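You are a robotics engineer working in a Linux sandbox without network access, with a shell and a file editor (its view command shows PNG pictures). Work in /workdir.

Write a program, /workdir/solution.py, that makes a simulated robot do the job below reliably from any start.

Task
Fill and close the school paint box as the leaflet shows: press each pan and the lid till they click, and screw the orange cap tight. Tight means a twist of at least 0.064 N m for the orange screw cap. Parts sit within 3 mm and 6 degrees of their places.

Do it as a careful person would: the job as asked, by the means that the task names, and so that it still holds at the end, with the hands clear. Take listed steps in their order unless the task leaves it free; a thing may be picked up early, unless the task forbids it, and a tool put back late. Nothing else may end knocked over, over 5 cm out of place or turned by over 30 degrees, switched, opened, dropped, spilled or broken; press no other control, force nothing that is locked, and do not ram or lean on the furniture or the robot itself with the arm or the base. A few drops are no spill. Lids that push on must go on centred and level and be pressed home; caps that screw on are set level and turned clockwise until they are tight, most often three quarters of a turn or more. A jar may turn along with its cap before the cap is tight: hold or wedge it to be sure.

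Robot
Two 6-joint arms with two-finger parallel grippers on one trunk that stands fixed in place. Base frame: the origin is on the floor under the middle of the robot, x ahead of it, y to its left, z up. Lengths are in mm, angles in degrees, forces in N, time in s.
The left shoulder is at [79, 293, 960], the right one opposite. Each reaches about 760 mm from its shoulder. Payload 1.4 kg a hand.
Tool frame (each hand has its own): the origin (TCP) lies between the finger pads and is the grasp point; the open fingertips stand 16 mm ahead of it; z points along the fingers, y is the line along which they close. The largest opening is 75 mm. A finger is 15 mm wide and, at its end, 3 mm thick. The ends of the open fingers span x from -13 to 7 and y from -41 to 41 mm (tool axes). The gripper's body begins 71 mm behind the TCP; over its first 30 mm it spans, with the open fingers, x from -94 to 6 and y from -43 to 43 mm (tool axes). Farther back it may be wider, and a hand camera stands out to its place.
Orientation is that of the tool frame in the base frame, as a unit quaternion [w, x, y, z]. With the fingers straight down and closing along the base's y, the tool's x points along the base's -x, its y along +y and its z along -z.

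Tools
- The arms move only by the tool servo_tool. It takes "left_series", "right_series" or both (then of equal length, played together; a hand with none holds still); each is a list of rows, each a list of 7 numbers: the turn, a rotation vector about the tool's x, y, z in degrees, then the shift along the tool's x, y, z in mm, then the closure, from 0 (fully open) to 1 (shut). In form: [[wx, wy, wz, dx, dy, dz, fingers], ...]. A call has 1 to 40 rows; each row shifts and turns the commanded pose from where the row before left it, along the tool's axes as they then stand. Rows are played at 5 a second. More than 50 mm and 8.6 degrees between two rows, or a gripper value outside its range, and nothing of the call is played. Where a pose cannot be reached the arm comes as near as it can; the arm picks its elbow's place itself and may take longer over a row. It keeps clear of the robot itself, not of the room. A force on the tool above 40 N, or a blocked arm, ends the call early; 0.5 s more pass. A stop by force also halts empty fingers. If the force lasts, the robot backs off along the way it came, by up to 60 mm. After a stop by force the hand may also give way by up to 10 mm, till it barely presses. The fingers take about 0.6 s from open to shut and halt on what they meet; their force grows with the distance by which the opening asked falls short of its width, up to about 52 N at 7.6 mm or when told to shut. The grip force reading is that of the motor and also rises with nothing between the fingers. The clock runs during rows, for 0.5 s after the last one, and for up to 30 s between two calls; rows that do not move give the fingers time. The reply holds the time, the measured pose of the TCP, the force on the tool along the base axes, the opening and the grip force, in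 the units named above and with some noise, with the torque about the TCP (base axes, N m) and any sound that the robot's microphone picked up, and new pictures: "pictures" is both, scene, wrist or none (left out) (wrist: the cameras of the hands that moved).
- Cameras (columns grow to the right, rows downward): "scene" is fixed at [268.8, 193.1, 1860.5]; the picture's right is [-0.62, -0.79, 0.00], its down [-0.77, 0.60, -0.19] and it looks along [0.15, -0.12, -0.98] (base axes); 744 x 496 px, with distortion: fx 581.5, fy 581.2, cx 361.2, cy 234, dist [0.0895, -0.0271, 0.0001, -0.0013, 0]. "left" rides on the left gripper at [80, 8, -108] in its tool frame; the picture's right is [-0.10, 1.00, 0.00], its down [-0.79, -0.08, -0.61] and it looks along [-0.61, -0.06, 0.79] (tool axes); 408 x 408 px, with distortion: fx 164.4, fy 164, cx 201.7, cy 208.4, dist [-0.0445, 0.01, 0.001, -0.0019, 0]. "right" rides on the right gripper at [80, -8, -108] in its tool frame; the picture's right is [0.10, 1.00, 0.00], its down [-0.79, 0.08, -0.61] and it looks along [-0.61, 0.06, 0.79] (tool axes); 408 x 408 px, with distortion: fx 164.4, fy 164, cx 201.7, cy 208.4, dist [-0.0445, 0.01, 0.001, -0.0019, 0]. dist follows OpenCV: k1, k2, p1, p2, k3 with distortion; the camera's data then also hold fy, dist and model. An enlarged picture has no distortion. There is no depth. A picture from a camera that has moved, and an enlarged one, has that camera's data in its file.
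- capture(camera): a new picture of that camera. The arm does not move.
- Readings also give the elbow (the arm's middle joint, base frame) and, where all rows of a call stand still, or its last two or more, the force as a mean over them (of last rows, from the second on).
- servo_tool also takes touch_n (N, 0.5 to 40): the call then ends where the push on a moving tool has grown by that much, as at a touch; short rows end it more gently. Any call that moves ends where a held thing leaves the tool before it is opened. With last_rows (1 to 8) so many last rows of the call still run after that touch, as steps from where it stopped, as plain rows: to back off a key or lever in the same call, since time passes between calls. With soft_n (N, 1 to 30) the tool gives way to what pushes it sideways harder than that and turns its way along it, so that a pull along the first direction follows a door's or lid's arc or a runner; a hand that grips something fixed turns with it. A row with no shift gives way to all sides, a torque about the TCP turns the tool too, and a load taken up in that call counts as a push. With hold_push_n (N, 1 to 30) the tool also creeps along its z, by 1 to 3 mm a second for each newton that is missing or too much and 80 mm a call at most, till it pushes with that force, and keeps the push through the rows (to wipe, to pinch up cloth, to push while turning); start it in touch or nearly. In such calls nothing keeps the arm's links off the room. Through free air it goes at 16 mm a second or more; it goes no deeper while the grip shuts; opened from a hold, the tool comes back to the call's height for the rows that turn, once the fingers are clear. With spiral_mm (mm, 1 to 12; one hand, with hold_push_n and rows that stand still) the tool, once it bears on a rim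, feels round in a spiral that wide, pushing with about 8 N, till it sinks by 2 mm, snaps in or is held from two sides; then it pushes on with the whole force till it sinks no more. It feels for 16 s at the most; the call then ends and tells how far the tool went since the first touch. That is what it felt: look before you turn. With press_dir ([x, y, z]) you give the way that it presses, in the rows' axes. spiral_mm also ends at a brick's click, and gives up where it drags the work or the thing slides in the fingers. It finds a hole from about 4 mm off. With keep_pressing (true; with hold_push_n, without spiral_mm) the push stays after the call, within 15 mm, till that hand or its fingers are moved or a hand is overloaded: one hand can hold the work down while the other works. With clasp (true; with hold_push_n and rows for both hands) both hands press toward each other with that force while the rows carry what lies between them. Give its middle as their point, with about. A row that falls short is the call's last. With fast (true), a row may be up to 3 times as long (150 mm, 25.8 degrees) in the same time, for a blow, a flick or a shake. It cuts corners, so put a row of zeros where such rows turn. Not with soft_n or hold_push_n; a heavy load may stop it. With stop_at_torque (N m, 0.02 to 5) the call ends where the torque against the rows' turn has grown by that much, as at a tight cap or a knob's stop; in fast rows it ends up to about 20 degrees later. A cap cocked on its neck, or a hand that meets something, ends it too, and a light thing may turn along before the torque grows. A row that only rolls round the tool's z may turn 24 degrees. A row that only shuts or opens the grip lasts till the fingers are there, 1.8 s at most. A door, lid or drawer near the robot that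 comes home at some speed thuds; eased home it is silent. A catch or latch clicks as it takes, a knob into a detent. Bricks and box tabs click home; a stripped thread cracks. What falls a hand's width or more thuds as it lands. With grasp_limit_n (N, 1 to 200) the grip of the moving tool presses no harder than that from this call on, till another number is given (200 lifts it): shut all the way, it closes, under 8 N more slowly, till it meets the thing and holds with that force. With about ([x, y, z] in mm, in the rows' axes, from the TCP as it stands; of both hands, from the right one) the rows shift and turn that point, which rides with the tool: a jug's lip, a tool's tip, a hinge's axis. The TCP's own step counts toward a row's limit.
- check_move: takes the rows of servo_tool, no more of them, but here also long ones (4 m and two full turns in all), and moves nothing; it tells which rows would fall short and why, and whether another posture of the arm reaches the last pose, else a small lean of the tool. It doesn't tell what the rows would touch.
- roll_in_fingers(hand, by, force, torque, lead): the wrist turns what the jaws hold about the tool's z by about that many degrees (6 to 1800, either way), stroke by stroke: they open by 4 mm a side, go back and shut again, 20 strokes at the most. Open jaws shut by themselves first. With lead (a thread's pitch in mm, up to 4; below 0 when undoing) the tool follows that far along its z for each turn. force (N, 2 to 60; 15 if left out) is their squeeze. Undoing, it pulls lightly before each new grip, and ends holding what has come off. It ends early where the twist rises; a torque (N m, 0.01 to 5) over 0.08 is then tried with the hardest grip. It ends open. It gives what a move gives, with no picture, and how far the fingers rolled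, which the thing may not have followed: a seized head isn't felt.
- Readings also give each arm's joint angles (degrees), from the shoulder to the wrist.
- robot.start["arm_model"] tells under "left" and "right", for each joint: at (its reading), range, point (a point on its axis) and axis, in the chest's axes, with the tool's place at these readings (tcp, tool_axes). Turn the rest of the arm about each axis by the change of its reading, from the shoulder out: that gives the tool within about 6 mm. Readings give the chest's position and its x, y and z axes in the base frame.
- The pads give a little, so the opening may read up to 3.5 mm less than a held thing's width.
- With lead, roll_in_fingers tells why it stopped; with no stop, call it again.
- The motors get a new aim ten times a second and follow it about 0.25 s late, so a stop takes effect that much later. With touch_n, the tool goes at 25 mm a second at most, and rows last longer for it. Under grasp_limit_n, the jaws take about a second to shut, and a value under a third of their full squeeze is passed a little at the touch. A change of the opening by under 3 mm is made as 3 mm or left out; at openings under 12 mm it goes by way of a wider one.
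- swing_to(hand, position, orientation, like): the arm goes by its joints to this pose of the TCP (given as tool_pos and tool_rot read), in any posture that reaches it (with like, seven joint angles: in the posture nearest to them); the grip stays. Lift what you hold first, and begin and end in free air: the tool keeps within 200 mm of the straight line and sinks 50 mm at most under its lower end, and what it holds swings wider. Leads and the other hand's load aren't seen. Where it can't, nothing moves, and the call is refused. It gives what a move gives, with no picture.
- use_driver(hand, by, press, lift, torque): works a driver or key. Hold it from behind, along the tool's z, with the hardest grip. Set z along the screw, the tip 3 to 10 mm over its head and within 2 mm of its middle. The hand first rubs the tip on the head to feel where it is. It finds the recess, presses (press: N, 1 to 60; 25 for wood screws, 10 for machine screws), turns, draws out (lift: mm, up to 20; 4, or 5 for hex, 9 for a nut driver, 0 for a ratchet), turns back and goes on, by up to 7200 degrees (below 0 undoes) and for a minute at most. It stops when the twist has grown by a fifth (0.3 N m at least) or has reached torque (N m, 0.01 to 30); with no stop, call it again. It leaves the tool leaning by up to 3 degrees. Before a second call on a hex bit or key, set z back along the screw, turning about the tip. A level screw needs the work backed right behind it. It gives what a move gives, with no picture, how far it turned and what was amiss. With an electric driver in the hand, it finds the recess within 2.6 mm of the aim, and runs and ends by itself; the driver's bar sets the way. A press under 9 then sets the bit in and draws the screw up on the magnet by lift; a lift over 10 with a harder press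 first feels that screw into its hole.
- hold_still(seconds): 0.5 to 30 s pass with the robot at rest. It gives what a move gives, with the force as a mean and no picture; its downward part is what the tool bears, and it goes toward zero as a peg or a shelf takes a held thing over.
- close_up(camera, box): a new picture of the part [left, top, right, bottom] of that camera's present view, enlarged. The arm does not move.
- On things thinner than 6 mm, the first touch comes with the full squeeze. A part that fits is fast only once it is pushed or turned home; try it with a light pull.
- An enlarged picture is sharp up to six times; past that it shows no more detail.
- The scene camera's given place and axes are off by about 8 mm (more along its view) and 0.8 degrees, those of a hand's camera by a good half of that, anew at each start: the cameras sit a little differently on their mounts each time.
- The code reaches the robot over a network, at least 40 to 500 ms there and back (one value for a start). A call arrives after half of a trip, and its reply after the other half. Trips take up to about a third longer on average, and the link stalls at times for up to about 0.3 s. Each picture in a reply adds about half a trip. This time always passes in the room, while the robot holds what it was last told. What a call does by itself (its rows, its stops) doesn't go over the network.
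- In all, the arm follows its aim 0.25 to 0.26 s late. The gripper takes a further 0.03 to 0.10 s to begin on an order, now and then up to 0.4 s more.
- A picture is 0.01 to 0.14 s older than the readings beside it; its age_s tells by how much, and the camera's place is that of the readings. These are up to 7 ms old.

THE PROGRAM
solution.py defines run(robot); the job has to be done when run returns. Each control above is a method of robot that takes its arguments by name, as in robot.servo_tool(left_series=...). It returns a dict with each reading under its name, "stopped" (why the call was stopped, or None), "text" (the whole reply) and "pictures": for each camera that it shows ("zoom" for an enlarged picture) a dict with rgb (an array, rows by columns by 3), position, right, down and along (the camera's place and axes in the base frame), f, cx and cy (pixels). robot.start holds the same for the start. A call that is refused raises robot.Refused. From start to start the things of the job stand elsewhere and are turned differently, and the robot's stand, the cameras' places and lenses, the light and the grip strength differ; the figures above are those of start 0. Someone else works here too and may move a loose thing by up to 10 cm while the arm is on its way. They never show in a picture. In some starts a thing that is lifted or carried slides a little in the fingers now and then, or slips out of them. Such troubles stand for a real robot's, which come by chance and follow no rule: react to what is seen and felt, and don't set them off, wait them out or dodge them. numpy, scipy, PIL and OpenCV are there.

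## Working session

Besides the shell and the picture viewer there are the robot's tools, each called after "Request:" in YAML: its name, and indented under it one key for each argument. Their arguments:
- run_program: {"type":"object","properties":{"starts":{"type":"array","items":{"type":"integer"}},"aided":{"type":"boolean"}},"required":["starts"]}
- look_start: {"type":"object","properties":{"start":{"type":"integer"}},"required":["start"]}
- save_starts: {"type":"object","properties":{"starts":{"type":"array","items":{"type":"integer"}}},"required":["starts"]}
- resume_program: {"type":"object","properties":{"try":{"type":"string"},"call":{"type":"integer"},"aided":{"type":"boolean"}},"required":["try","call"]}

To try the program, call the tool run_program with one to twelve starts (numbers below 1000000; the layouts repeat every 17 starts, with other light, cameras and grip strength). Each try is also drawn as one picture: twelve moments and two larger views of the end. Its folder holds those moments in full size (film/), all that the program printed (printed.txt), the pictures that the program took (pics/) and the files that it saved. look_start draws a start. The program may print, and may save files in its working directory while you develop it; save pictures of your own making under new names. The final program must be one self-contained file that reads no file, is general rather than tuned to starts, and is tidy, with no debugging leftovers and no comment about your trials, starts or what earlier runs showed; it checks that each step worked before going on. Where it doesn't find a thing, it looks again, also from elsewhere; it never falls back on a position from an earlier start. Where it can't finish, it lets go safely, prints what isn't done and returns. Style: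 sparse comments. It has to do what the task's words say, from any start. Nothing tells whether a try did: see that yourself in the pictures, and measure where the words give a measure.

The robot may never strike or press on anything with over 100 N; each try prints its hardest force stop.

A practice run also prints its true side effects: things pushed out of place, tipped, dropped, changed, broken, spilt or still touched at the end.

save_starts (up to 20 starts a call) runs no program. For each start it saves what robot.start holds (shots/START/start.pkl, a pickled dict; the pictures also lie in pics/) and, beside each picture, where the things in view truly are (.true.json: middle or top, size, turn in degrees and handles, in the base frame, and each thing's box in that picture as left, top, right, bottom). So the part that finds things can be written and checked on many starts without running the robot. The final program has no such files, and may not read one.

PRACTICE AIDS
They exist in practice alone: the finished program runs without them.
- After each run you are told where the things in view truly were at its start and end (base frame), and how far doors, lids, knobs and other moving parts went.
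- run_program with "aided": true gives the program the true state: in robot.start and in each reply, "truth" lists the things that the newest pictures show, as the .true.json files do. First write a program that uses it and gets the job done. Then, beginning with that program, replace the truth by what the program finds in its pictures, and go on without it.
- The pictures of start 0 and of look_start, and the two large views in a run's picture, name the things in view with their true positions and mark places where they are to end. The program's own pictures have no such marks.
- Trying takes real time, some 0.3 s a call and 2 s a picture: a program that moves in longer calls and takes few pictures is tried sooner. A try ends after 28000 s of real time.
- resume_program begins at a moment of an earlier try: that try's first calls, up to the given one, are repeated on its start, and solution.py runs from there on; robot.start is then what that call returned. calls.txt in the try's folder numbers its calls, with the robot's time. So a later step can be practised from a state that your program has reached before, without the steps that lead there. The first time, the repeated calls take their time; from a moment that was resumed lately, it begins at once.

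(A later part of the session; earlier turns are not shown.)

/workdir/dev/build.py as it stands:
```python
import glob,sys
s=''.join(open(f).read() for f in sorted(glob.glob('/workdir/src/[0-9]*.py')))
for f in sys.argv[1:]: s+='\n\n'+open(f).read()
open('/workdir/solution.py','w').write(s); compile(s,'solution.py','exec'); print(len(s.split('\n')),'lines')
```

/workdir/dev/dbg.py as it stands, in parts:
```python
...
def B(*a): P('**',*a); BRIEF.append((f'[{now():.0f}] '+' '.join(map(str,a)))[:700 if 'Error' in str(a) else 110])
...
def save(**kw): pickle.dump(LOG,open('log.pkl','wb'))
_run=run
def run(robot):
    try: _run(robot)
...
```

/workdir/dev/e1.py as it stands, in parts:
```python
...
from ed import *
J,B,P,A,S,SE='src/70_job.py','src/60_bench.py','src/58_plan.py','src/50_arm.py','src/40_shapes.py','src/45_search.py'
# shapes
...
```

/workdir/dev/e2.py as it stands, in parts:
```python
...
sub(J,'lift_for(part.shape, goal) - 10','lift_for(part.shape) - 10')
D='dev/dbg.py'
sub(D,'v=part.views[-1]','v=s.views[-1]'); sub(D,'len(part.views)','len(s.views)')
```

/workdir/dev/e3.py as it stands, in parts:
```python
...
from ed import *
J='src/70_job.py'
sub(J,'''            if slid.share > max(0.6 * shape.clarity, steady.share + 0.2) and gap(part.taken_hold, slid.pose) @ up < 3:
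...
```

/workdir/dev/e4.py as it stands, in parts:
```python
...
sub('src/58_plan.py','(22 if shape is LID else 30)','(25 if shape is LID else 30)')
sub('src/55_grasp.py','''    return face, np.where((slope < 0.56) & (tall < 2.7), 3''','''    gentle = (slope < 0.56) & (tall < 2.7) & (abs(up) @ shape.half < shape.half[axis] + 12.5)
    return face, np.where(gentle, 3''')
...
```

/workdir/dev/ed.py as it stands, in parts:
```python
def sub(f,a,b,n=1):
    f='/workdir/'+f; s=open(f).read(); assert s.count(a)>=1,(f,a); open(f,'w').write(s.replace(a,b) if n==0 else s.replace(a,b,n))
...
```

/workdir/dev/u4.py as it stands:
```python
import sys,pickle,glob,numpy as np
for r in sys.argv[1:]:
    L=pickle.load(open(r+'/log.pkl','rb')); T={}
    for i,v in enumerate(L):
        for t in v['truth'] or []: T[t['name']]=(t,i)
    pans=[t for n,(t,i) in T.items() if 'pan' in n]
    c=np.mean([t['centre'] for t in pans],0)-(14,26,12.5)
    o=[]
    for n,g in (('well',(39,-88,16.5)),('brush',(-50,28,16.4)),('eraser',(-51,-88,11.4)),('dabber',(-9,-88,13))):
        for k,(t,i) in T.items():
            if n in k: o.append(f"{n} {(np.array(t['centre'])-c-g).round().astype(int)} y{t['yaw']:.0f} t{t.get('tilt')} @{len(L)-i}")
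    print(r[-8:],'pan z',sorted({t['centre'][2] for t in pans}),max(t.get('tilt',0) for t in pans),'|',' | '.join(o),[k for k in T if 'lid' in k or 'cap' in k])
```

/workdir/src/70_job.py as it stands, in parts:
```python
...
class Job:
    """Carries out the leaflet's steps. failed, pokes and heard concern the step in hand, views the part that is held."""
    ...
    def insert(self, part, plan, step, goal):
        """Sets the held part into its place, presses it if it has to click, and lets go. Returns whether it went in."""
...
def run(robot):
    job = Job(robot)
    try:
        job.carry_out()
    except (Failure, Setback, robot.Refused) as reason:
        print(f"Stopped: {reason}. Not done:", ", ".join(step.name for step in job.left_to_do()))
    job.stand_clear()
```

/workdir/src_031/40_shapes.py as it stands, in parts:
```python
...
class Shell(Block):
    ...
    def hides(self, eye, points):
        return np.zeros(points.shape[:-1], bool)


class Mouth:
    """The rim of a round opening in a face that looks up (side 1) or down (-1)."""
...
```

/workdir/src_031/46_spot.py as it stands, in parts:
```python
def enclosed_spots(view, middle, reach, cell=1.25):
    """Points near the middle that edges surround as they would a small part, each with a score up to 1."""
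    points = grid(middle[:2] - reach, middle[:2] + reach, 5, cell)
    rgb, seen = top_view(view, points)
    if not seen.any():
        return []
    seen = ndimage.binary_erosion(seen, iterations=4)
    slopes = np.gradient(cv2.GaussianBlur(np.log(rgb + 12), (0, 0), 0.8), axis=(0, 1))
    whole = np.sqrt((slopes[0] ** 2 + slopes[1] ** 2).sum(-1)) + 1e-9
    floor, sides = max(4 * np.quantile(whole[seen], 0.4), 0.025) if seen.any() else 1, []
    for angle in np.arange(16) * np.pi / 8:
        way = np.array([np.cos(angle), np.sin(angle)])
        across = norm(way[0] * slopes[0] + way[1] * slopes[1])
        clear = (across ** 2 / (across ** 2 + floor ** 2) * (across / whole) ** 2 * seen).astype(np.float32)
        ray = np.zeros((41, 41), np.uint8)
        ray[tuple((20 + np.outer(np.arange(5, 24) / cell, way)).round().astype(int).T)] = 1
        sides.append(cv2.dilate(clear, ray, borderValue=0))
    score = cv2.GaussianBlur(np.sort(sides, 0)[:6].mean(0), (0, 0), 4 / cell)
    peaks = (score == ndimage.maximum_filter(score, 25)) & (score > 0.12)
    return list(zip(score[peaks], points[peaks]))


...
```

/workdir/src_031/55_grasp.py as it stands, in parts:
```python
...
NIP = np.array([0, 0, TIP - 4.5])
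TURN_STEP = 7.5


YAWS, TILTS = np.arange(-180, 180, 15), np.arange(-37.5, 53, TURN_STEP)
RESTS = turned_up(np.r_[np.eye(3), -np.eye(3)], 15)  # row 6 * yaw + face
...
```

```bash
cd /workdir; python - <<'EOF'
import sys; sys.path.insert(0,'dev')
from ed import *
sub('src/70_job.py','''    except (Failure, Setback, robot.Refused) as reason:
''','''    except Exception as reason:
''')
sub('src/46_spot.py','''    floor, sides = max(4 * np.quantile(whole[seen], 0.4), 0.025) if seen.any() else 1, []
''','''    floor, sides = max(4 * np.quantile(whole[seen], 0.4), 0.025), []
''')
sub('src/46_spot.py','''    if not seen.any():
        return []
    seen = ndimage.binary_erosion(seen, iterations=4)
''','''    seen = ndimage.binary_erosion(seen, iterations=4)
    if not seen.any():
        return []
''')
sub('src/55_grasp.py','''TURN_STEP = 7.5


YAWS''','''TURN_STEP = 7.5
YAWS''')
sub('src/40_shapes.py','''        return np.zeros(points.shape[:-1], bool)


class Shape:''','''        return np.zeros(points.shape[:-1], bool)


class Shape:''')
sub('dev/dbg.py','''_run=run
''','''_co=Job.carry_out
def _co2(s):
    try: _co(s)
    except (Failure,Setback): raise
    except Exception: B(traceback.format_exc()[-700:]); raise
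Job.carry_out=_co2
_run=run
''')
EOF
grep -n -B4 "^class Shape" src/40_shapes.py; cat dev/z9.py | head -60; cat dev/ed.py
```

```text
147-    def hides(eye, points):
148-        return np.zeros(points.shape[:-1], bool)
149-
150-
151:class Shape:
from lib import *
class R:
    Refused=KeyError
    def __init__(s): s.start=load('shots/4/start.pkl')
r=R(); j=Job(r); a=j.bench.arms[0]
def servo(**k):
    rows=np.array(k['left_series']); assert len(rows)<=40 and norm(rows[:,3:6]).max()<50
    for w in rows: r.T=r.T@pose(exp(w[:3]*DEG),w[3:6])
    x,y,z,w=Rotation.from_matrix(r.T[:3,:3]).as_quat(); return dict(r.start,left_tool_pos=r.T[:3,3],left_tool_rot=[w,x,y,z],stopped=None,text='')
r.T=a.read; r.servo_tool=servo; r.swing_to=lambda **k:dict(r.start,stopped=None,text='')
a.travel(pose(facing(0,0),(0,0,50)),j.bench.airspace()); print(a.tool[:3,3]); a.dip(8); a.dip(0,11); print(a.tool[:3,3]); a.cal.pin(a.q,moved(a.cal.camera(a.q),(3,0,0,0,.02,0))); print(a.tool[:3,3],a.cal.joints(a.tool)[0]-a.q)
a.touch_down(); print(a.tool[:3,3],a.press(0*X,(7,13)),a.room(a.tool)[1])
p=Part(PAN,pose(None,(-100,-200,7.5))); j.bench.parts=[p]; t=time.time(); pl=j.plan_for(p,STEPS[0]); print(time.time()-t,pl.first_grasp(p.pose,True,[(a,a.tool)]).cost,is_in_place(p.pose,STEPS[0]),[is_in_place(s.goal,s) for s in STEPS[11:]])
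def sub(f,a,b,n=1):
    f='/workdir/'+f; s=open(f).read(); assert s.count(a)>=1,(f,a); open(f,'w').write(s.replace(a,b) if n==0 else s.replace(a,b,n))
def cut(f,a,b,new):
    f='/workdir/'+f; s=open(f).read(); i=s.index(a); j=s.index(b,i) if b else len(s); open(f,'w').write(s[:i]+new+s[j:])
```

```bash
cd /workdir; python dev/build.py dev/dbg.py && python dev/z9.py
```

```text
2414 lines
[-19.27  10.32  46.44]
[-19.32  10.35  35.43]
[-18.49  10.35  33.85] [ 0.  0. -0.  0.  0.  0.]
[-18.67  10.45   3.82] None -5.139179928077283
0.6453440189361572 5.243429094223316 False [np.True_, np.True_, np.True_, np.True_, np.True_, np.True_, np.True_]
```

Request:
run_program:
  starts: [170,177,179,182,183,185,172,173,176,181,184,171]
  aided: true

```text
start 170: the program ran to its end; ended at 2179 s after 1567 calls; force stops 0; side effects: none; picture: runs/036_start170/film.png
truly, at the start (base frame, mm): paint brush middle [500.0, 370.0, 764.0], turned -90.0 degrees; yellow dabber middle [498.0, 531.0, 753.0], turned 6.0 degrees; green eraser middle [430.0, 461.0, 759.0], turned 41.0 degrees; square water well middle [433.0, 316.0, 764.0], turned 68.0 degrees; white paint pan middle [392.0, -104.0, 747.0], turned 85.0 degrees; yellow paint pan middle [427.0, -224.0, 759.0], turned -144.0 degrees; orange paint pan middle [610.0, -287.0, 759.0], turned 130.0 degrees; red paint pan middle [669.0, -146.0, 759.0], turned -32.0 degrees; pink paint pan middle [513.0, -235.0, 759.0], turned -23.0 degrees; purple paint pan middle [559.0, -308.0, 759.0], turned 111.0 degrees; blue paint pan middle [392.0, -311.0, 747.0], turned -42.0 degrees; teal paint pan middle [678.0, -258.0, 759.0], turned 148.0 degrees; green paint pan middle [524.0, -110.0, 759.0], turned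 35.0 degrees; brown paint pan middle [608.0, -107.0, 759.0], turned 25.0 degrees; grey paint pan middle [393.0, -156.0, 751.0], turned 162.0 degrees; black paint pan middle [575.0, -202.0, 759.0], turned 94.0 degrees
truly, at the end (base frame, mm): paint brush middle [523.0, 120.0, 768.0], turned -90.0 degrees; yellow dabber middle [567.0, 4.0, 765.0], turned 90.0 degrees; green eraser middle [525.0, 4.0, 763.0], turned 90.0 degrees; square water well middle [615.0, 3.0, 768.0], turned 0.0 degrees; white paint pan middle [618.0, 187.0, 764.0], turned 90.0 degrees; yellow paint pan middle [618.0, 159.0, 764.0], turned -90.0 degrees; orange paint pan middle [618.0, 131.0, 764.0], turned 90.0 degrees; red paint pan middle [618.0, 103.0, 764.0], turned -90.0 degrees; pink paint pan middle [618.0, 75.0, 764.0], turned 90.0 degrees; purple paint pan middle [619.0, 47.0, 764.0], turned 90.0 degrees; blue paint pan middle [562.0, 187.0, 764.0], turned -90.0 degrees; teal paint pan middle [562.0, 159.0, 764.0], turned -89.0 degrees; green paint pan middle [562.0, 131.0, 764.0], turned -90.0 degrees; brown paint pan middle [562.0, 103.0, 764.0], turned -90.0 degrees; grey paint pan middle [562.0, 75.0, 764.0], turned 90.0 degrees; black paint pan middle [563.0, 47.0, 764.0], turned 90.0 degrees
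[521]  inserted red pan False [-175.5  -93.2   -4.6   -0.1    0.3   -0.6]
[688]  poke pink pan
[734]  inserted purple pan False [ -57.4 -352.8   -4.4   -0.5    0.2   20.8]
[1243] SETBACK grey pan something is in the way transfer advance persist
[1251] SETBACK grey pan something is in the way transfer advance persist
[1262] SETBACK grey pan something is in the way transfer advance persist
[1274] SETBACK grey pan something is in the way transfer advance persist
[1863] SETBACK brush the part may not be in its place transfer advance persist
done 18 cpu 97 clicks 13 mem [212, 210]

start 177: the program ran to its end; ended at 266 s after 140 calls; force stops 0; side effects: none; picture: runs/036_start177/film.png
truly, at the start (base frame, mm): paint brush middle [451.0, 370.0, 764.0], turned -90.0 degrees; yellow dabber middle [532.0, 274.0, 761.0], turned -117.0 degrees; green eraser middle [391.0, 500.0, 759.0], turned -128.0 degrees; square water well middle [350.0, 266.0, 758.0], turned -166.0 degrees; white paint pan middle [397.0, -348.0, 751.0], turned 41.0 degrees; yellow paint pan middle [462.0, -272.0, 759.0], turned 178.0 degrees; orange paint pan middle [388.0, -120.0, 759.0], turned 100.0 degrees; red paint pan middle [546.0, -108.0, 759.0], turned 151.0 degrees; pink paint pan middle [483.0, -214.0, 759.0], turned -147.0 degrees; purple paint pan middle [594.0, -209.0, 759.0], turned -84.0 degrees; blue paint pan middle [466.0, -125.0, 759.0], turned -108.0 degrees; teal paint pan middle [564.0, -255.0, 759.0], turned -122.0 degrees; green paint pan middle [542.0, -200.0, 759.0], turned 62.0 degrees; brown paint pan middle [510.0, -308.0, 759.0], turned 109.0 degrees; grey paint pan middle [374.0, -210.0, 759.0], turned 47.0 degrees; black paint pan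 middle [340.0, -264.0, 747.0], turned 33.0 degrees
truly, at the end (base frame, mm): paint brush middle [451.0, 370.0, 764.0], turned -90.0 degrees; yellow dabber middle [532.0, 274.0, 761.0], turned -117.0 degrees; green eraser middle [391.0, 500.0, 759.0], turned -128.0 degrees; square water well middle [350.0, 266.0, 758.0], turned -166.0 degrees; white paint pan middle [397.0, -348.0, 751.0], turned 41.0 degrees; yellow paint pan middle [462.0, -272.0, 759.0], turned 178.0 degrees; orange paint pan middle [388.0, -120.0, 759.0], turned 100.0 degrees; red paint pan middle [546.0, -108.0, 759.0], turned 151.0 degrees; pink paint pan middle [483.0, -214.0, 759.0], turned -147.0 degrees; purple paint pan middle [594.0, -209.0, 759.0], turned -84.0 degrees; blue paint pan middle [466.0, -125.0, 759.0], turned -108.0 degrees; teal paint pan middle [564.0, -255.0, 759.0], turned -122.0 degrees; green paint pan middle [542.0, -200.0, 759.0], turned 62.0 degrees; brown paint pan middle [510.0, -308.0, 759.0], turned 109.0 degrees; grey paint pan middle [374.0, -210.0, 759.0], turned 47.0 degrees; black paint pan middle [340.0, -264.0, 747.0], turned 33.0 degrees
Stopped: no hand can take the cap to its place. Not done: white pan, yellow pan, orange pan, red pan, pink pan, purple pan, blue pan, teal pan, green pan, brown pan, grey pan, black pan, water well, cap, brush, eraser, dabber, lid

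done 0 cpu 30 clicks 0 mem [185, 169]

start 179: the program ran to its end; ended at 1743 s after 1152 calls; force stops 0; side effects: none; picture: runs/036_start179/film.png
truly, at the start (base frame, mm): paint brush middle [451.0, 270.0, 764.0], turned -90.0 degrees; yellow dabber middle [384.0, 391.0, 761.0], turned -119.0 degrees; green eraser middle [580.0, 157.0, 759.0], turned 76.0 degrees; square water well middle [381.0, 289.0, 764.0], turned 21.0 degrees; white paint pan middle [518.0, -421.0, 759.0], turned 11.0 degrees; yellow paint pan middle [352.0, -188.0, 747.0], turned -33.0 degrees; orange paint pan middle [607.0, -272.0, 759.0], turned -134.0 degrees; red paint pan middle [351.0, -415.0, 747.0], turned 17.0 degrees; pink paint pan middle [573.0, -350.0, 759.0], turned -114.0 degrees; purple paint pan middle [446.0, -216.0, 759.0], turned 89.0 degrees; blue paint pan middle [437.0, -326.0, 759.0], turned -180.0 degrees; teal paint pan middle [521.0, -370.0, 759.0], turned 6.0 degrees; green paint pan middle [547.0, -254.0, 759.0], turned 17.0 degrees; brown paint pan middle [625.0, -196.0, 759.0], turned -5.0 degrees; grey paint pan middle [498.0, -265.0, 759.0], turned -91.0 degrees; black paint pan middle [338.0, -330.0, 747.0], turned -35.0 degrees
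truly, at the end (base frame, mm): paint brush middle [473.0, 18.0, 768.0], turned -89.0 degrees; yellow dabber middle [516.0, -98.0, 767.0], turned 90.0 degrees; green eraser middle [474.0, -99.0, 763.0], turned 90.0 degrees; square water well middle [565.0, -99.0, 768.0], turned 178.0 degrees; white paint pan middle [568.0, 86.0, 764.0], turned 90.0 degrees; yellow paint pan middle [568.0, 58.0, 764.0], turned -89.0 degrees; orange paint pan middle [568.0, 30.0, 764.0], turned -90.0 degrees; red paint pan middle [568.0, 2.0, 764.0], turned 90.0 degrees; pink paint pan middle [568.0, -26.0, 764.0], turned -90.0 degrees; purple paint pan middle [568.0, -54.0, 764.0], turned -90.0 degrees; blue paint pan middle [512.0, 85.0, 764.0], turned -90.0 degrees; teal paint pan middle [512.0, 57.0, 764.0], turned 90.0 degrees; green paint pan middle [512.0, 29.0, 764.0], turned 90.0 degrees; brown paint pan middle [512.0, 1.0, 764.0], turned 90.0 degrees; grey paint pan middle [512.0, -27.0, 764.0], turned -90.0 degrees; black paint pan middle [512.0, -55.0, 764.0], turned 90.0 degrees
[314] SETBACK white pan the part is not where it was take transfer advance
[515]  poke orange pan
[637]   !! right ['grip', 'let_go', 'release'] ["right hand out of reach, approached as far as the arm can: ro
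[738]   !! right ['grip', 'let_go', 'release'] ["right hand out of reach, approached as far as the arm can: ro
done 18 cpu 82 clicks 13 mem [200, 195]

start 182: the program ran to its end; ended at 2274 s after 1510 calls; force stops 0; side effects: none; picture: runs/036_start182/film.png
truly, at the start (base frame, mm): paint brush middle [501.0, 370.0, 764.0], turned -90.0 degrees; yellow dabber middle [484.0, 525.0, 755.0], turned 109.0 degrees; green eraser middle [449.0, 440.0, 759.0], turned 68.0 degrees; square water well middle [353.0, 21.0, 757.0], turned -25.0 degrees; white paint pan middle [651.0, -183.0, 759.0], turned 86.0 degrees; yellow paint pan middle [387.0, -288.0, 747.0], turned -123.0 degrees; orange paint pan middle [458.0, -85.0, 759.0], turned 105.0 degrees; red paint pan middle [390.0, -91.0, 747.0], turned -1.0 degrees; pink paint pan middle [498.0, -230.0, 759.0], turned -38.0 degrees; purple paint pan middle [557.0, -180.0, 759.0], turned -153.0 degrees; blue paint pan middle [533.0, -115.0, 759.0], turned 4.0 degrees; teal paint pan middle [594.0, -293.0, 759.0], turned -26.0 degrees; green paint pan middle [431.0, -226.0, 759.0], turned 180.0 degrees; brown paint pan middle [622.0, -114.0, 759.0], turned -123.0 degrees; grey paint pan middle [482.0, -171.0, 759.0], turned 29.0 degrees; black paint pan middle [664.0, -282.0, 759.0], turned -31.0 degrees
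truly, at the end (base frame, mm): paint brush middle [524.0, 117.0, 768.0], turned -90.0 degrees; yellow dabber middle [569.0, 2.0, 765.0], turned -90.0 degrees; green eraser middle [526.0, 2.0, 763.0], turned 90.0 degrees; square water well middle [616.0, 3.0, 768.0], turned -92.0 degrees; white paint pan middle [619.0, 187.0, 764.0], turned 90.0 degrees; yellow paint pan middle [619.0, 159.0, 764.0], turned 90.0 degrees; orange paint pan middle [619.0, 131.0, 764.0], turned 90.0 degrees; red paint pan middle [619.0, 103.0, 764.0], turned 90.0 degrees; pink paint pan middle [619.0, 75.0, 764.0], turned 90.0 degrees; purple paint pan middle [619.0, 47.0, 764.0], turned 90.0 degrees; blue paint pan middle [563.0, 187.0, 764.0], turned 90.0 degrees; teal paint pan middle [563.0, 159.0, 764.0], turned 90.0 degrees; green paint pan middle [563.0, 131.0, 764.0], turned -90.0 degrees; brown paint pan middle [563.0, 103.0, 764.0], turned 90.0 degrees; grey paint pan middle [563.0, 75.0, 763.0], turned 90.0 degrees; black paint pan middle [563.0, 47.0, 764.0], turned 90.0 degrees
[829]  poke purple pan
[1452] SETBACK water well the part is not where it was take transfer advance
[1877]   !! right ['grip', 'turn_cap', 'tighten'] ['stops so far: 5', 'stopped in row 1 (right hand): the held
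done 18 cpu 98 clicks 13 mem [214, 201]

start 183: the program ran to its end; ended at 2306 s after 1366 calls; force stops 0; side effects: none; picture: runs/036_start183/film.png
truly, at the start (base frame, mm): paint brush middle [451.0, 220.0, 764.0], turned -90.0 degrees; yellow dabber middle [372.0, 340.0, 761.0], turned 51.0 degrees; green eraser middle [378.0, 155.0, 759.0], turned 143.0 degrees; square water well middle [641.0, 42.0, 764.0], turned -110.0 degrees; white paint pan middle [384.0, -327.0, 759.0], turned -155.0 degrees; yellow paint pan middle [342.0, -251.0, 747.0], turned -60.0 degrees; orange paint pan middle [598.0, -277.0, 759.0], turned -150.0 degrees; red paint pan middle [501.0, -456.0, 759.0], turned -155.0 degrees; pink paint pan middle [589.0, -486.0, 755.0], turned 12.0 degrees; purple paint pan middle [350.0, -452.0, 747.0], turned -87.0 degrees; blue paint pan middle [545.0, -377.0, 759.0], turned 18.0 degrees; teal paint pan middle [597.0, -342.0, 759.0], turned -130.0 degrees; green paint pan middle [584.0, -433.0, 759.0], turned -55.0 degrees; brown paint pan middle [451.0, -238.0, 759.0], turned -137.0 degrees; grey paint pan middle [379.0, -382.0, 759.0], turned 179.0 degrees; black paint pan middle [484.0, -371.0, 759.0], turned -172.0 degrees
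truly, at the end (base frame, mm): paint brush middle [473.0, -32.0, 768.0], turned -90.0 degrees; yellow dabber middle [518.0, -147.0, 765.0], turned 90.0 degrees; green eraser middle [474.0, -147.0, 763.0], turned 90.0 degrees; square water well middle [565.0, -147.0, 768.0], turned 88.0 degrees; white paint pan middle [568.0, 37.0, 764.0], turned -90.0 degrees; yellow paint pan middle [568.0, 9.0, 764.0], turned -90.0 degrees; orange paint pan middle [568.0, -19.0, 764.0], turned -90.0 degrees; red paint pan middle [568.0, -47.0, 764.0], turned -90.0 degrees; pink paint pan middle [568.0, -75.0, 764.0], turned 90.0 degrees; purple paint pan middle [568.0, -103.0, 764.0], turned -90.0 degrees; blue paint pan middle [512.0, 37.0, 764.0], turned 90.0 degrees; teal paint pan middle [512.0, 9.0, 764.0], turned -89.0 degrees; green paint pan middle [512.0, -19.0, 764.0], turned 90.0 degrees; brown paint pan middle [512.0, -47.0, 764.0], turned -90.0 degrees; grey paint pan middle [512.0, -75.0, 764.0], turned -90.0 degrees; black paint pan middle [512.0, -103.0, 764.0], turned -90.0 degrees
[562]  inserted white pan False [-183.4 -367.4   -3.9   -0.5    0.4  -65.1]
[836] replan
[975]  poke pink pan
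[1200]  poke teal pan
[1282]  poke green pan
done 18 cpu 97 clicks 13 mem [205, 201]

start 185: the program ran to its end; ended at 1407 s after 1046 calls; force stops 0; side effects: none; picture: runs/036_start185/film.png
truly, at the start (base frame, mm): paint brush middle [351.0, 270.0, 764.0], turned -90.0 degrees; yellow dabber middle [292.0, 376.0, 761.0], turned -177.0 degrees; green eraser middle [273.0, 166.0, 759.0], turned 13.0 degrees; square water well middle [272.0, 107.0, 764.0], turned 38.0 degrees; white paint pan middle [260.0, -408.0, 755.0], turned 72.0 degrees; yellow paint pan middle [363.0, -329.0, 759.0], turned -36.0 degrees; orange paint pan middle [521.0, -237.0, 759.0], turned 8.0 degrees; red paint pan middle [362.0, -273.0, 759.0], turned 171.0 degrees; pink paint pan middle [491.0, -424.0, 759.0], turned -113.0 degrees; purple paint pan middle [344.0, -396.0, 759.0], turned -18.0 degrees; blue paint pan middle [474.0, -252.0, 759.0], turned 79.0 degrees; teal paint pan middle [530.0, -319.0, 759.0], turned 28.0 degrees; green paint pan middle [278.0, -274.0, 759.0], turned 97.0 degrees; brown paint pan middle [454.0, -187.0, 759.0], turned 53.0 degrees; grey paint pan middle [455.0, -369.0, 759.0], turned -30.0 degrees; black paint pan middle [254.0, -349.0, 747.0], turned -11.0 degrees
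truly, at the end (base frame, mm): paint brush middle [373.0, 18.0, 768.0], turned -90.0 degrees; yellow dabber middle [417.0, -99.0, 765.0], turned 90.0 degrees; green eraser middle [375.0, -98.0, 763.0], turned -90.0 degrees; square water well middle [465.0, -98.0, 768.0], turned 88.0 degrees; white paint pan middle [469.0, 86.0, 764.0], turned -90.0 degrees; yellow paint pan middle [469.0, 58.0, 764.0], turned 89.0 degrees; orange paint pan middle [469.0, 30.0, 764.0], turned 90.0 degrees; red paint pan middle [469.0, 2.0, 764.0], turned -90.0 degrees; pink paint pan middle [468.0, -26.0, 764.0], turned -90.0 degrees; purple paint pan middle [468.0, -54.0, 764.0], turned -90.0 degrees; blue paint pan middle [413.0, 86.0, 764.0], turned 90.0 degrees; teal paint pan middle [413.0, 58.0, 764.0], turned 90.0 degrees; green paint pan middle [413.0, 30.0, 764.0], turned 90.0 degrees; brown paint pan middle [413.0, 2.0, 764.0], turned 90.0 degrees; grey paint pan middle [412.0, -26.0, 764.0], turned 90.0 degrees; black paint pan middle [412.0, -54.0, 764.0], turned 90.0 degrees
[523] SETBACK purple pan the part is not where it was take transfer advance
done 18 cpu 73 clicks 13 mem [196, 195]

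start 172: the program ran to its end; ended at 2117 s after 1705 calls; force stops 0; side effects: none; picture: runs/036_start172/film.png
truly, at the start (base frame, mm): paint brush middle [501.0, 320.0, 764.0], turned -90.0 degrees; yellow dabber middle [499.0, 447.0, 761.0], turned 114.0 degrees; green eraser middle [424.0, 358.0, 759.0], turned 86.0 degrees; square water well middle [444.0, 259.0, 764.0], turned -54.0 degrees; white paint pan middle [565.0, -373.0, 759.0], turned -141.0 degrees; yellow paint pan middle [671.0, -213.0, 759.0], turned -154.0 degrees; orange paint pan middle [649.0, -387.0, 754.0], turned 2.0 degrees; red paint pan middle [648.0, -145.0, 759.0], turned -33.0 degrees; pink paint pan middle [670.0, -323.0, 759.0], turned -52.0 degrees; purple paint pan middle [438.0, -254.0, 759.0], turned -29.0 degrees; blue paint pan middle [441.0, -172.0, 759.0], turned -18.0 degrees; teal paint pan middle [579.0, -294.0, 759.0], turned 16.0 degrees; green paint pan middle [391.0, -308.0, 747.0], turned -121.0 degrees; brown paint pan middle [506.0, -224.0, 759.0], turned -131.0 degrees; grey paint pan middle [388.0, -211.0, 747.0], turned 32.0 degrees; black paint pan middle [449.0, -382.0, 756.0], turned -42.0 degrees
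truly, at the end (base frame, mm): paint brush middle [523.0, 67.0, 768.0], turned -90.0 degrees; yellow dabber middle [567.0, -49.0, 765.0], turned 90.0 degrees; green eraser middle [525.0, -48.0, 763.0], turned 89.0 degrees; square water well middle [615.0, -48.0, 768.0], turned 178.0 degrees; white paint pan middle [619.0, 136.0, 764.0], turned -90.0 degrees; yellow paint pan middle [619.0, 108.0, 764.0], turned -90.0 degrees; orange paint pan middle [618.0, 80.0, 764.0], turned 90.0 degrees; red paint pan middle [618.0, 52.0, 764.0], turned -91.0 degrees; pink paint pan middle [618.0, 24.0, 764.0], turned -91.0 degrees; purple paint pan middle [618.0, -4.0, 764.0], turned -89.0 degrees; blue paint pan middle [563.0, 136.0, 764.0], turned 89.0 degrees; teal paint pan middle [563.0, 108.0, 764.0], turned 89.0 degrees; green paint pan middle [562.0, 80.0, 764.0], turned -90.0 degrees; brown paint pan middle [562.0, 52.0, 764.0], turned -90.0 degrees; grey paint pan middle [562.0, 24.0, 764.0], turned 89.0 degrees; black paint pan middle [562.0, -4.0, 763.0], turned -90.0 degrees
[314]  poke white pan
[802]  inserted purple pan False [-179.1 -245.7   -4.3   -0.     0.2   61.4]
done 18 cpu 119 clicks 13 mem [214, 210]

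start 173: the program ran to its end; ended at 1929 s after 1294 calls; force stops 0; side effects: none; picture: runs/036_start173/film.png
truly, at the start (base frame, mm): paint brush middle [500.0, 270.0, 764.0], turned -90.0 degrees; yellow dabber middle [401.0, 292.0, 754.0], turned 103.0 degrees; green eraser middle [483.0, 424.0, 754.0], turned 96.0 degrees; square water well middle [696.0, 47.0, 764.0], turned -44.0 degrees; white paint pan middle [582.0, -188.0, 759.0], turned -104.0 degrees; yellow paint pan middle [559.0, -279.0, 759.0], turned -170.0 degrees; orange paint pan middle [643.0, -386.0, 759.0], turned -88.0 degrees; red paint pan middle [429.0, -197.0, 759.0], turned 27.0 degrees; pink paint pan middle [399.0, -323.0, 747.0], turned -151.0 degrees; purple paint pan middle [630.0, -214.0, 759.0], turned -34.0 degrees; blue paint pan middle [630.0, -285.0, 759.0], turned 158.0 degrees; teal paint pan middle [681.0, -312.0, 759.0], turned -117.0 degrees; green paint pan middle [476.0, -227.0, 759.0], turned -96.0 degrees; brown paint pan middle [519.0, -266.0, 759.0], turned 7.0 degrees; grey paint pan middle [423.0, -376.0, 759.0], turned -166.0 degrees; black paint pan middle [525.0, -189.0, 759.0], turned -91.0 degrees
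truly, at the end (base frame, mm): paint brush middle [524.0, 16.0, 768.0], turned -90.0 degrees; yellow dabber middle [568.0, -98.0, 767.0], turned 90.0 degrees; green eraser middle [526.0, -99.0, 763.0], turned 90.0 degrees; square water well middle [616.0, -98.0, 768.0], turned -2.0 degrees; white paint pan middle [619.0, 86.0, 764.0], turned -90.0 degrees; yellow paint pan middle [619.0, 58.0, 764.0], turned -89.0 degrees; orange paint pan middle [619.0, 30.0, 764.0], turned -89.0 degrees; red paint pan middle [619.0, 2.0, 764.0], turned 90.0 degrees; pink paint pan middle [619.0, -26.0, 764.0], turned -90.0 degrees; purple paint pan middle [619.0, -54.0, 764.0], turned -90.0 degrees; blue paint pan middle [563.0, 86.0, 764.0], turned -90.0 degrees; teal paint pan middle [563.0, 58.0, 764.0], turned -90.0 degrees; green paint pan middle [563.0, 30.0, 764.0], turned -90.0 degrees; brown paint pan middle [563.0, 2.0, 764.0], turned 91.0 degrees; grey paint pan middle [563.0, -26.0, 764.0], turned -90.0 degrees; black paint pan middle [563.0, -54.0, 764.0], turned -90.0 degrees
[508]  poke yellow pan
[646]   !! right ['grip', 'let_go', 'release'] ["right hand out of reach, approached as far as the arm can: ro
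[846]  poke blue pan
[1028]   !! right ['grip', 'let_go', 'release'] ["right hand out of reach, approached as far as the arm can: r
done 18 cpu 86 clicks 13 mem [206, 197]

start 176: the program ran to its end; ended at 2619 s after 2009 calls; force stops 0; side effects: none; picture: runs/036_start176/film.png
truly, at the start (base frame, mm): paint brush middle [500.0, 370.0, 764.0], turned -90.0 degrees; yellow dabber middle [426.0, 514.0, 758.0], turned -58.0 degrees; green eraser middle [460.0, 225.0, 759.0], turned -103.0 degrees; square water well middle [461.0, 372.0, 764.0], turned -107.0 degrees; white paint pan middle [525.0, -292.0, 759.0], turned 57.0 degrees; yellow paint pan middle [466.0, -299.0, 759.0], turned 92.0 degrees; orange paint pan middle [649.0, -241.0, 759.0], turned 117.0 degrees; red paint pan middle [586.0, -86.0, 759.0], turned 155.0 degrees; pink paint pan middle [523.0, -150.0, 759.0], turned -6.0 degrees; purple paint pan middle [572.0, -218.0, 759.0], turned 55.0 degrees; blue paint pan middle [579.0, -138.0, 759.0], turned -99.0 degrees; teal paint pan middle [422.0, -235.0, 759.0], turned -62.0 degrees; green paint pan middle [482.0, -96.0, 759.0], turned 47.0 degrees; brown paint pan middle [662.0, -102.0, 759.0], turned -69.0 degrees; grey paint pan middle [650.0, -166.0, 759.0], turned 69.0 degrees; black paint pan middle [424.0, -157.0, 759.0], turned -116.0 degrees
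truly, at the end (base frame, mm): paint brush middle [523.0, 119.0, 768.0], turned -89.0 degrees; yellow dabber middle [568.0, 4.0, 765.0], turned -90.0 degrees; green eraser middle [525.0, 2.0, 763.0], turned -90.0 degrees; square water well middle [616.0, 3.0, 768.0], turned 178.0 degrees; white paint pan middle [618.0, 187.0, 764.0], turned 90.0 degrees; yellow paint pan middle [618.0, 159.0, 764.0], turned -90.0 degrees; orange paint pan middle [618.0, 131.0, 764.0], turned 91.0 degrees; red paint pan middle [618.0, 103.0, 764.0], turned 90.0 degrees; pink paint pan middle [618.0, 75.0, 764.0], turned -90.0 degrees; purple paint pan middle [618.0, 47.0, 764.0], turned 90.0 degrees; blue paint pan middle [562.0, 187.0, 764.0], turned 91.0 degrees; teal paint pan middle [562.0, 159.0, 764.0], turned -89.0 degrees; green paint pan middle [562.0, 131.0, 764.0], turned 90.0 degrees; brown paint pan middle [562.0, 103.0, 764.0], turned -90.0 degrees; grey paint pan middle [562.0, 75.0, 764.0], turned 90.0 degrees; black paint pan middle [562.0, 47.0, 764.0], turned -90.0 degrees
[730]  poke pink pan
[850]  poke purple pan
[868] SETBACK purple pan the part does not click advance persist fit_in
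[946]  poke purple pan
[963] SETBACK purple pan the part does not click advance persist fit_in
[1096]  poke purple pan
[1099]   !! left ['follow', 'travel', 'poke'] ['stops so far: 14', 'stopped in row 5 (left hand): the held thi
[1372]  poke green pan
done 18 cpu 114 clicks 13 mem [221, 221]

start 181: the program ran to its end; ended at 2024 s after 1519 calls; force stops 0; side effects: none; picture: runs/036_start181/film.png
truly, at the start (base frame, mm): paint brush middle [501.0, 370.0, 764.0], turned -90.0 degrees; yellow dabber middle [412.0, 444.0, 758.0], turned -16.0 degrees; green eraser middle [426.0, 326.0, 759.0], turned -139.0 degrees; square water well middle [471.0, 257.0, 764.0], turned -72.0 degrees; white paint pan middle [668.0, -365.0, 747.0], turned -91.0 degrees; yellow paint pan middle [508.0, -217.0, 759.0], turned -42.0 degrees; orange paint pan middle [508.0, -292.0, 759.0], turned 4.0 degrees; red paint pan middle [410.0, -154.0, 754.0], turned 90.0 degrees; pink paint pan middle [652.0, -228.0, 759.0], turned 76.0 degrees; purple paint pan middle [506.0, -122.0, 759.0], turned 2.0 degrees; blue paint pan middle [557.0, -102.0, 759.0], turned 92.0 degrees; teal paint pan middle [398.0, -307.0, 751.0], turned 135.0 degrees; green paint pan middle [394.0, -103.0, 747.0], turned -97.0 degrees; brown paint pan middle [602.0, -140.0, 759.0], turned -177.0 degrees; grey paint pan middle [586.0, -240.0, 759.0], turned 62.0 degrees; black paint pan middle [427.0, -232.0, 759.0], turned 135.0 degrees
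truly, at the end (base frame, mm): paint brush middle [524.0, 117.0, 768.0], turned -90.0 degrees; yellow dabber middle [568.0, 1.0, 765.0], turned -90.0 degrees; green eraser middle [525.0, 1.0, 763.0], turned -90.0 degrees; square water well middle [616.0, 2.0, 768.0], turned -1.0 degrees; white paint pan middle [619.0, 186.0, 764.0], turned 90.0 degrees; yellow paint pan middle [619.0, 158.0, 764.0], turned -90.0 degrees; orange paint pan middle [619.0, 130.0, 764.0], turned 90.0 degrees; red paint pan middle [619.0, 102.0, 764.0], turned -90.0 degrees; pink paint pan middle [619.0, 74.0, 764.0], turned 90.0 degrees; purple paint pan middle [619.0, 46.0, 764.0], turned -89.0 degrees; blue paint pan middle [563.0, 186.0, 764.0], turned 90.0 degrees; teal paint pan middle [563.0, 158.0, 764.0], turned 90.0 degrees; green paint pan middle [563.0, 130.0, 764.0], turned -90.0 degrees; brown paint pan middle [563.0, 102.0, 764.0], turned -90.0 degrees; grey paint pan middle [563.0, 74.0, 764.0], turned 90.0 degrees; black paint pan middle [563.0, 46.0, 764.0], turned 90.0 degrees
[444]  poke yellow pan
[916]  poke purple pan
[1395] SETBACK water well something holds the arm up bring insert transfer
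done 18 cpu 98 clicks 13 mem [205, 203]

start 184: the program ran to its end; ended at 1984 s after 1466 calls; force stops 0; side effects: none; picture: runs/036_start184/film.png
truly, at the start (base frame, mm): paint brush middle [500.0, 320.0, 764.0], turned -90.0 degrees; yellow dabber middle [442.0, 462.0, 758.0], turned -90.0 degrees; green eraser middle [442.0, 295.0, 759.0], turned -106.0 degrees; square water well middle [373.0, 383.0, 752.0], turned 103.0 degrees; white paint pan middle [671.0, -247.0, 759.0], turned -131.0 degrees; yellow paint pan middle [401.0, -217.0, 751.0], turned 169.0 degrees; orange paint pan middle [396.0, -275.0, 751.0], turned -139.0 degrees; red paint pan middle [628.0, -373.0, 759.0], turned 90.0 degrees; pink paint pan middle [537.0, -281.0, 759.0], turned 58.0 degrees; purple paint pan middle [389.0, -343.0, 747.0], turned 70.0 degrees; blue paint pan middle [619.0, -270.0, 759.0], turned 34.0 degrees; teal paint pan middle [649.0, -194.0, 759.0], turned -152.0 degrees; green paint pan middle [542.0, -139.0, 759.0], turned 92.0 degrees; brown paint pan middle [580.0, -386.0, 754.0], turned 161.0 degrees; grey paint pan middle [593.0, -156.0, 759.0], turned -169.0 degrees; black paint pan middle [462.0, -255.0, 759.0], turned -118.0 degrees
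truly, at the end (base frame, mm): paint brush middle [523.0, 68.0, 768.0], turned -90.0 degrees; yellow dabber middle [566.0, -47.0, 765.0], turned 90.0 degrees; green eraser middle [525.0, -48.0, 763.0], turned -90.0 degrees; square water well middle [615.0, -47.0, 768.0], turned 179.0 degrees; white paint pan middle [617.0, 137.0, 764.0], turned -90.0 degrees; yellow paint pan middle [618.0, 109.0, 764.0], turned 90.0 degrees; orange paint pan middle [618.0, 81.0, 764.0], turned 90.0 degrees; red paint pan middle [618.0, 53.0, 764.0], turned 90.0 degrees; pink paint pan middle [618.0, 25.0, 764.0], turned 90.0 degrees; purple paint pan middle [618.0, -3.0, 764.0], turned 90.0 degrees; blue paint pan middle [561.0, 136.0, 764.0], turned -90.0 degrees; teal paint pan middle [562.0, 108.0, 764.0], turned -89.0 degrees; green paint pan middle [562.0, 80.0, 764.0], turned 90.0 degrees; brown paint pan middle [562.0, 52.0, 764.0], turned -90.0 degrees; grey paint pan middle [562.0, 24.0, 764.0], turned -90.0 degrees; black paint pan middle [562.0, -4.0, 764.0], turned -90.0 degrees
[720]   !! right ['grip', 'let_go', 'release'] ["right hand out of reach, approached as far as the arm can: ro
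[761]   !! right ['grip', 'let_go', 'release'] ["right hand out of reach, approached as far as the arm can: ro
[863]  poke blue pan
[1228]  poke grey pan
[1365] SETBACK water well the part may not be in its place transfer advance persist
[1975]   !! left ['grip', 'let_go', 'release'] ["left hand out of reach, approached as far as the arm can: row
done 18 cpu 82 clicks 13 mem [209, 200]

start 171: the program ran to its end; ended at 1857 s after 1487 calls; force stops 0; side effects: none; picture: runs/036_start171/film.png
truly, at the start (base frame, mm): paint brush middle [451.0, 420.0, 764.0], turned -90.0 degrees; yellow dabber middle [399.0, 570.0, 755.0], turned -172.0 degrees; green eraser middle [375.0, 137.0, 759.0], turned -165.0 degrees; square water well middle [390.0, 407.0, 764.0], turned -165.0 degrees; white paint pan middle [491.0, -272.0, 759.0], turned 150.0 degrees; yellow paint pan middle [435.0, -44.0, 759.0], turned 104.0 degrees; orange paint pan middle [595.0, -109.0, 759.0], turned -90.0 degrees; red paint pan middle [581.0, -269.0, 759.0], turned -2.0 degrees; pink paint pan middle [627.0, -270.0, 759.0], turned -171.0 degrees; purple paint pan middle [347.0, -155.0, 747.0], turned -12.0 degrees; blue paint pan middle [443.0, -126.0, 759.0], turned -170.0 degrees; teal paint pan middle [497.0, -68.0, 759.0], turned -66.0 degrees; green paint pan middle [347.0, -257.0, 751.0], turned 151.0 degrees; brown paint pan middle [550.0, -57.0, 759.0], turned 127.0 degrees; grey paint pan middle [540.0, -178.0, 759.0], turned 114.0 degrees; black paint pan middle [341.0, -81.0, 747.0], turned -149.0 degrees
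truly, at the end (base frame, mm): paint brush middle [474.0, 166.0, 768.0], turned -90.0 degrees; yellow dabber middle [517.0, 52.0, 765.0], turned 90.0 degrees; green eraser middle [477.0, 51.0, 763.0], turned 90.0 degrees; square water well middle [566.0, 51.0, 768.0], turned 178.0 degrees; white paint pan middle [569.0, 235.0, 764.0], turned -90.0 degrees; yellow paint pan middle [569.0, 207.0, 764.0], turned -90.0 degrees; orange paint pan middle [569.0, 179.0, 764.0], turned 90.0 degrees; red paint pan middle [569.0, 151.0, 764.0], turned -90.0 degrees; pink paint pan middle [569.0, 123.0, 764.0], turned 90.0 degrees; purple paint pan middle [569.0, 95.0, 764.0], turned 90.0 degrees; blue paint pan middle [513.0, 235.0, 764.0], turned 90.0 degrees; teal paint pan middle [513.0, 207.0, 764.0], turned -90.0 degrees; green paint pan middle [513.0, 179.0, 764.0], turned 90.0 degrees; brown paint pan middle [513.0, 151.0, 764.0], turned 90.0 degrees; grey paint pan middle [513.0, 123.0, 764.0], turned -90.0 degrees; black paint pan middle [513.0, 95.0, 764.0], turned 90.0 degrees
[940]  poke green pan
[1099]  poke grey pan
[1257]   !! left ['grip', 'turn_cap', 'tighten'] ['stopped in row 1 (left hand): the held thing left the tool;
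[1741]  inserted dabber False [-117.5  517.2   -9.2  -27.3   24.4   94.6]
done 18 cpu 82 clicks 13 mem [209, 203]
```

```bash
cd /workdir; grep -v 'box [lr] ' runs/036_start177/trace.txt | cut -c1-170 | tail -42; python dev/u4.py runs/036*; cat dev/p4.py
```

```text
[62|13]  scan 12 ['pan', 'pan', 'pan', 'pan', 'pan', 'pan', 'pan', 'pan', 'pan', 'pan', 'pan', 'pan', 'well', 'cap', 'brush', 'eraser', 'dabber', 'lid']
[140|39]   identify [-127.5 -438.8    5. ] ('pan', 0.72, array([-127.6, -438.8,    0.5]), 90)
[150|41]   identify [ -15. -400.    5.] ('pan', 0.97, array([ -14.7, -399.1,    8.7]), 0)
[157|43]   identify [ -63.8 -362.5    5. ] ('pan', 0.96, array([ -63. , -362.8,    8.7]), 1)
[163|45]   identify [-183.8 -357.5    5. ] ('pan', 0.79, array([-184.6, -354.4,   -4. ]), 1)
[172|47]   identify [  38.8 -345.     5. ] ('pan', 0.95, array([  38.8, -345.2,    9. ]), 0)
[178|49]   identify [ -43.8 -301.2    5. ] ('pan', 0.93, array([ -42.2, -304.8,    9.1]), 0)
[184|51]   identify [-152.5 -300.     5. ] ('pan', 0.95, array([-151.2, -300.6,    8.7]), 0)
[191|53]   identify [  70.  -298.8    5. ] ('pan', 0.87, array([  69.2, -301.1,    7.6]), 0)
[197|55]   identify [  16.2 -288.8    5. ] ('pan', 0.89, array([  17.6, -292.1,    8.5]), 0)
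[204|57]   identify [ -58.8 -215.     5. ] ('pan', 0.93, array([ -58.4, -216.2,    8.9]), 0)
[210|59]   identify [-137.5 -208.8    5. ] ('pan', 0.97, array([-137. , -211.2,    8.5]), 0)
[216|61]   identify [  21.2 -197.5    5. ] ('pan', 0.89, array([  21.2, -199.3,    8.1]), 0)
[228|63]   identify [125.  -27.5   5. ] ('cap', 0.82, array([137.2, -31.6,  -4. ]), 42)
[238|65]   identify [-180.   178.8    5. ] ('well', 0.85, array([-175.3,  176.1,    6.7]), 25)
[245|67]   identify [  6.2 183.8   5. ] ('dabber', 0.91, array([  7.4, 183.9,   8.8]), 2)
[255|69]   identify [-133.8  410.     5. ] ('eraser', 0.91, array([-133.6,  409.5,    8.9]), 178)
start170 pan z [764.0] 0 | well [0 0 0] y0 t0 @1 | brush [-3  1  0] y-90 t15 @1 | eraser [0 1 0] y90 t0 @1 | dabber [0 1 0] y90 t180 @1 []
start171 pan z [764.0] 0 | well [0 0 0] y178 t0 @1 | brush [-3 -1  0] y-90 t15 @1 | eraser [1 0 0] y90 t0 @1 | dabber [-1  1  0] y90 t0 @1 []
start172 pan z [763.0, 764.0] 0 | well [0 0 0] y178 t0 @1 | brush [-3 -1  0] y-90 t15 @1 | eraser [ 0 -1  0] y89 t0 @1 | dabber [ 1 -1  1] y90 t0 @1 []
start173 pan z [764.0] 0 | well [0 0 0] y-2 t0 @1 | brush [-3 -2  0] y-90 t15 @1 | eraser [ 0 -1  0] y90 t0 @1 | dabber [0 0 2] y91 t8 @1 []
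start176 pan z [764.0] 0 | well [1 0 0] y178 t0 @1 | brush [-3  0  0] y-89 t15 @1 | eraser [ 0 -1  0] y-90 t0 @1 | dabber [1 1 0] y-90 t0 @1 []
start177 pan z [747.0, 751.0, 759.0] 90 | well [-147  599   -3] y-166 t25 @1 | brush [ 43 587   3] y-90 t10 @1 | eraser [-16 833   3] y-128 t0 @1 | dabber [ 83 607   3] y-117 t0 @1 []
start179 pan z [764.0] 0 | well [0 0 0] y178 t0 @1 | brush [-3  1  0] y-89 t15 @1 | eraser [0 0 0] y90 t0 @1 | dabber [-1  0  2] y90 t8 @1 []
start181 pan z [764.0] 0 | well [1 0 0] y-1 t0 @1 | brush [-2 -1  0] y-90 t15 @1 | eraser [ 0 -1  0] y-90 t0 @1 | dabber [ 1 -1  0] y-90 t0 @1 []
start182 pan z [763.0, 764.0] 0 | well [0 0 0] y-92 t0 @1 | brush [-3 -1  0] y-90 t15 @1 | eraser [-1 -1  0] y90 t0 @1 | dabber [ 1 -1  1] y-90 t0 @1 []
start183 pan z [764.0] 0 | well [0 0 0] y88 t0 @1 | brush [-3 -1  0] y-90 t15 @1 | eraser [-1  0  0] y90 t0 @1 | dabber [1 0 0] y90 t0 @1 []
start184 pan z [764.0] 0 | well [0 0 0] y179 t0 @1 | brush [-3  0  0] y-90 t15 @1 | eraser [ 0 -2  0] y-90 t0 @1 | dabber [0 0 0] y90 t0 @1 []
start185 pan z [764.0] 0 | well [-1  0  0] y88 t0 @1 | brush [-4  0  0] y-90 t15 @1 | eraser [-1  0  0] y-90 t0 @1 | dabber [-1 -1  0] y90 t0 @1 []
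from p3 import *
from multiprocessing import Pool
def work(run):
    b=setup(run); out=f'{run} {b.arms[0].cal.box[:2,3].round()}: '; n=0; t0=time.time()
    for s in STEPS:
        p=b.part_for(s); sh=p.shape; out+=f'| {s.name[:3]} '
        for step in range(5):
            plan=Plan(b.arms,b.terrain(p),sh,s.goal,Terrain()); n+=1
            try: k=plan.first_grasp(p.pose)
            except Failure: out+='FAIL '; break
            a,H=k.arm,k.hold; c1,T1=plan.to_goal(a,H,k.width); p.holder,p.hold,p.width=a,H,k.width; c2,T2=plan.to_spot(p); p.holder=None
            sk=round(norm(log(H@k.grasp))/DEG); out+=f'{a.hand[0]}{k.width:.0f}:{tilt(k.place@k.grasp)}{f"~{sk}" if sk else ""}>'
            if c1<=c2: out+=f'G{tilt(T1@inv(H))}({k.cost:.0f}) '; break
            out+=f'{tilt(T2@inv(H))}({k.cost:.0f}) '; f=settling(sh,T2[2,:3])[0]; R=RESTS[f::6]; R=R[np.einsum('ij,rij->r',T2[:3,:3],R).argmax()]; p.pose=pose(R,(*T2[:2,3],sh.half[f%3]))
        p.pose,p.home=s.goal,True
    return out+f' n={n} t={time.time()-t0:.0f}'
if __name__=='__main__':
    with Pool(2) as pool:
        for o in pool.imap(work,sys.argv[1:]): print(o)
```

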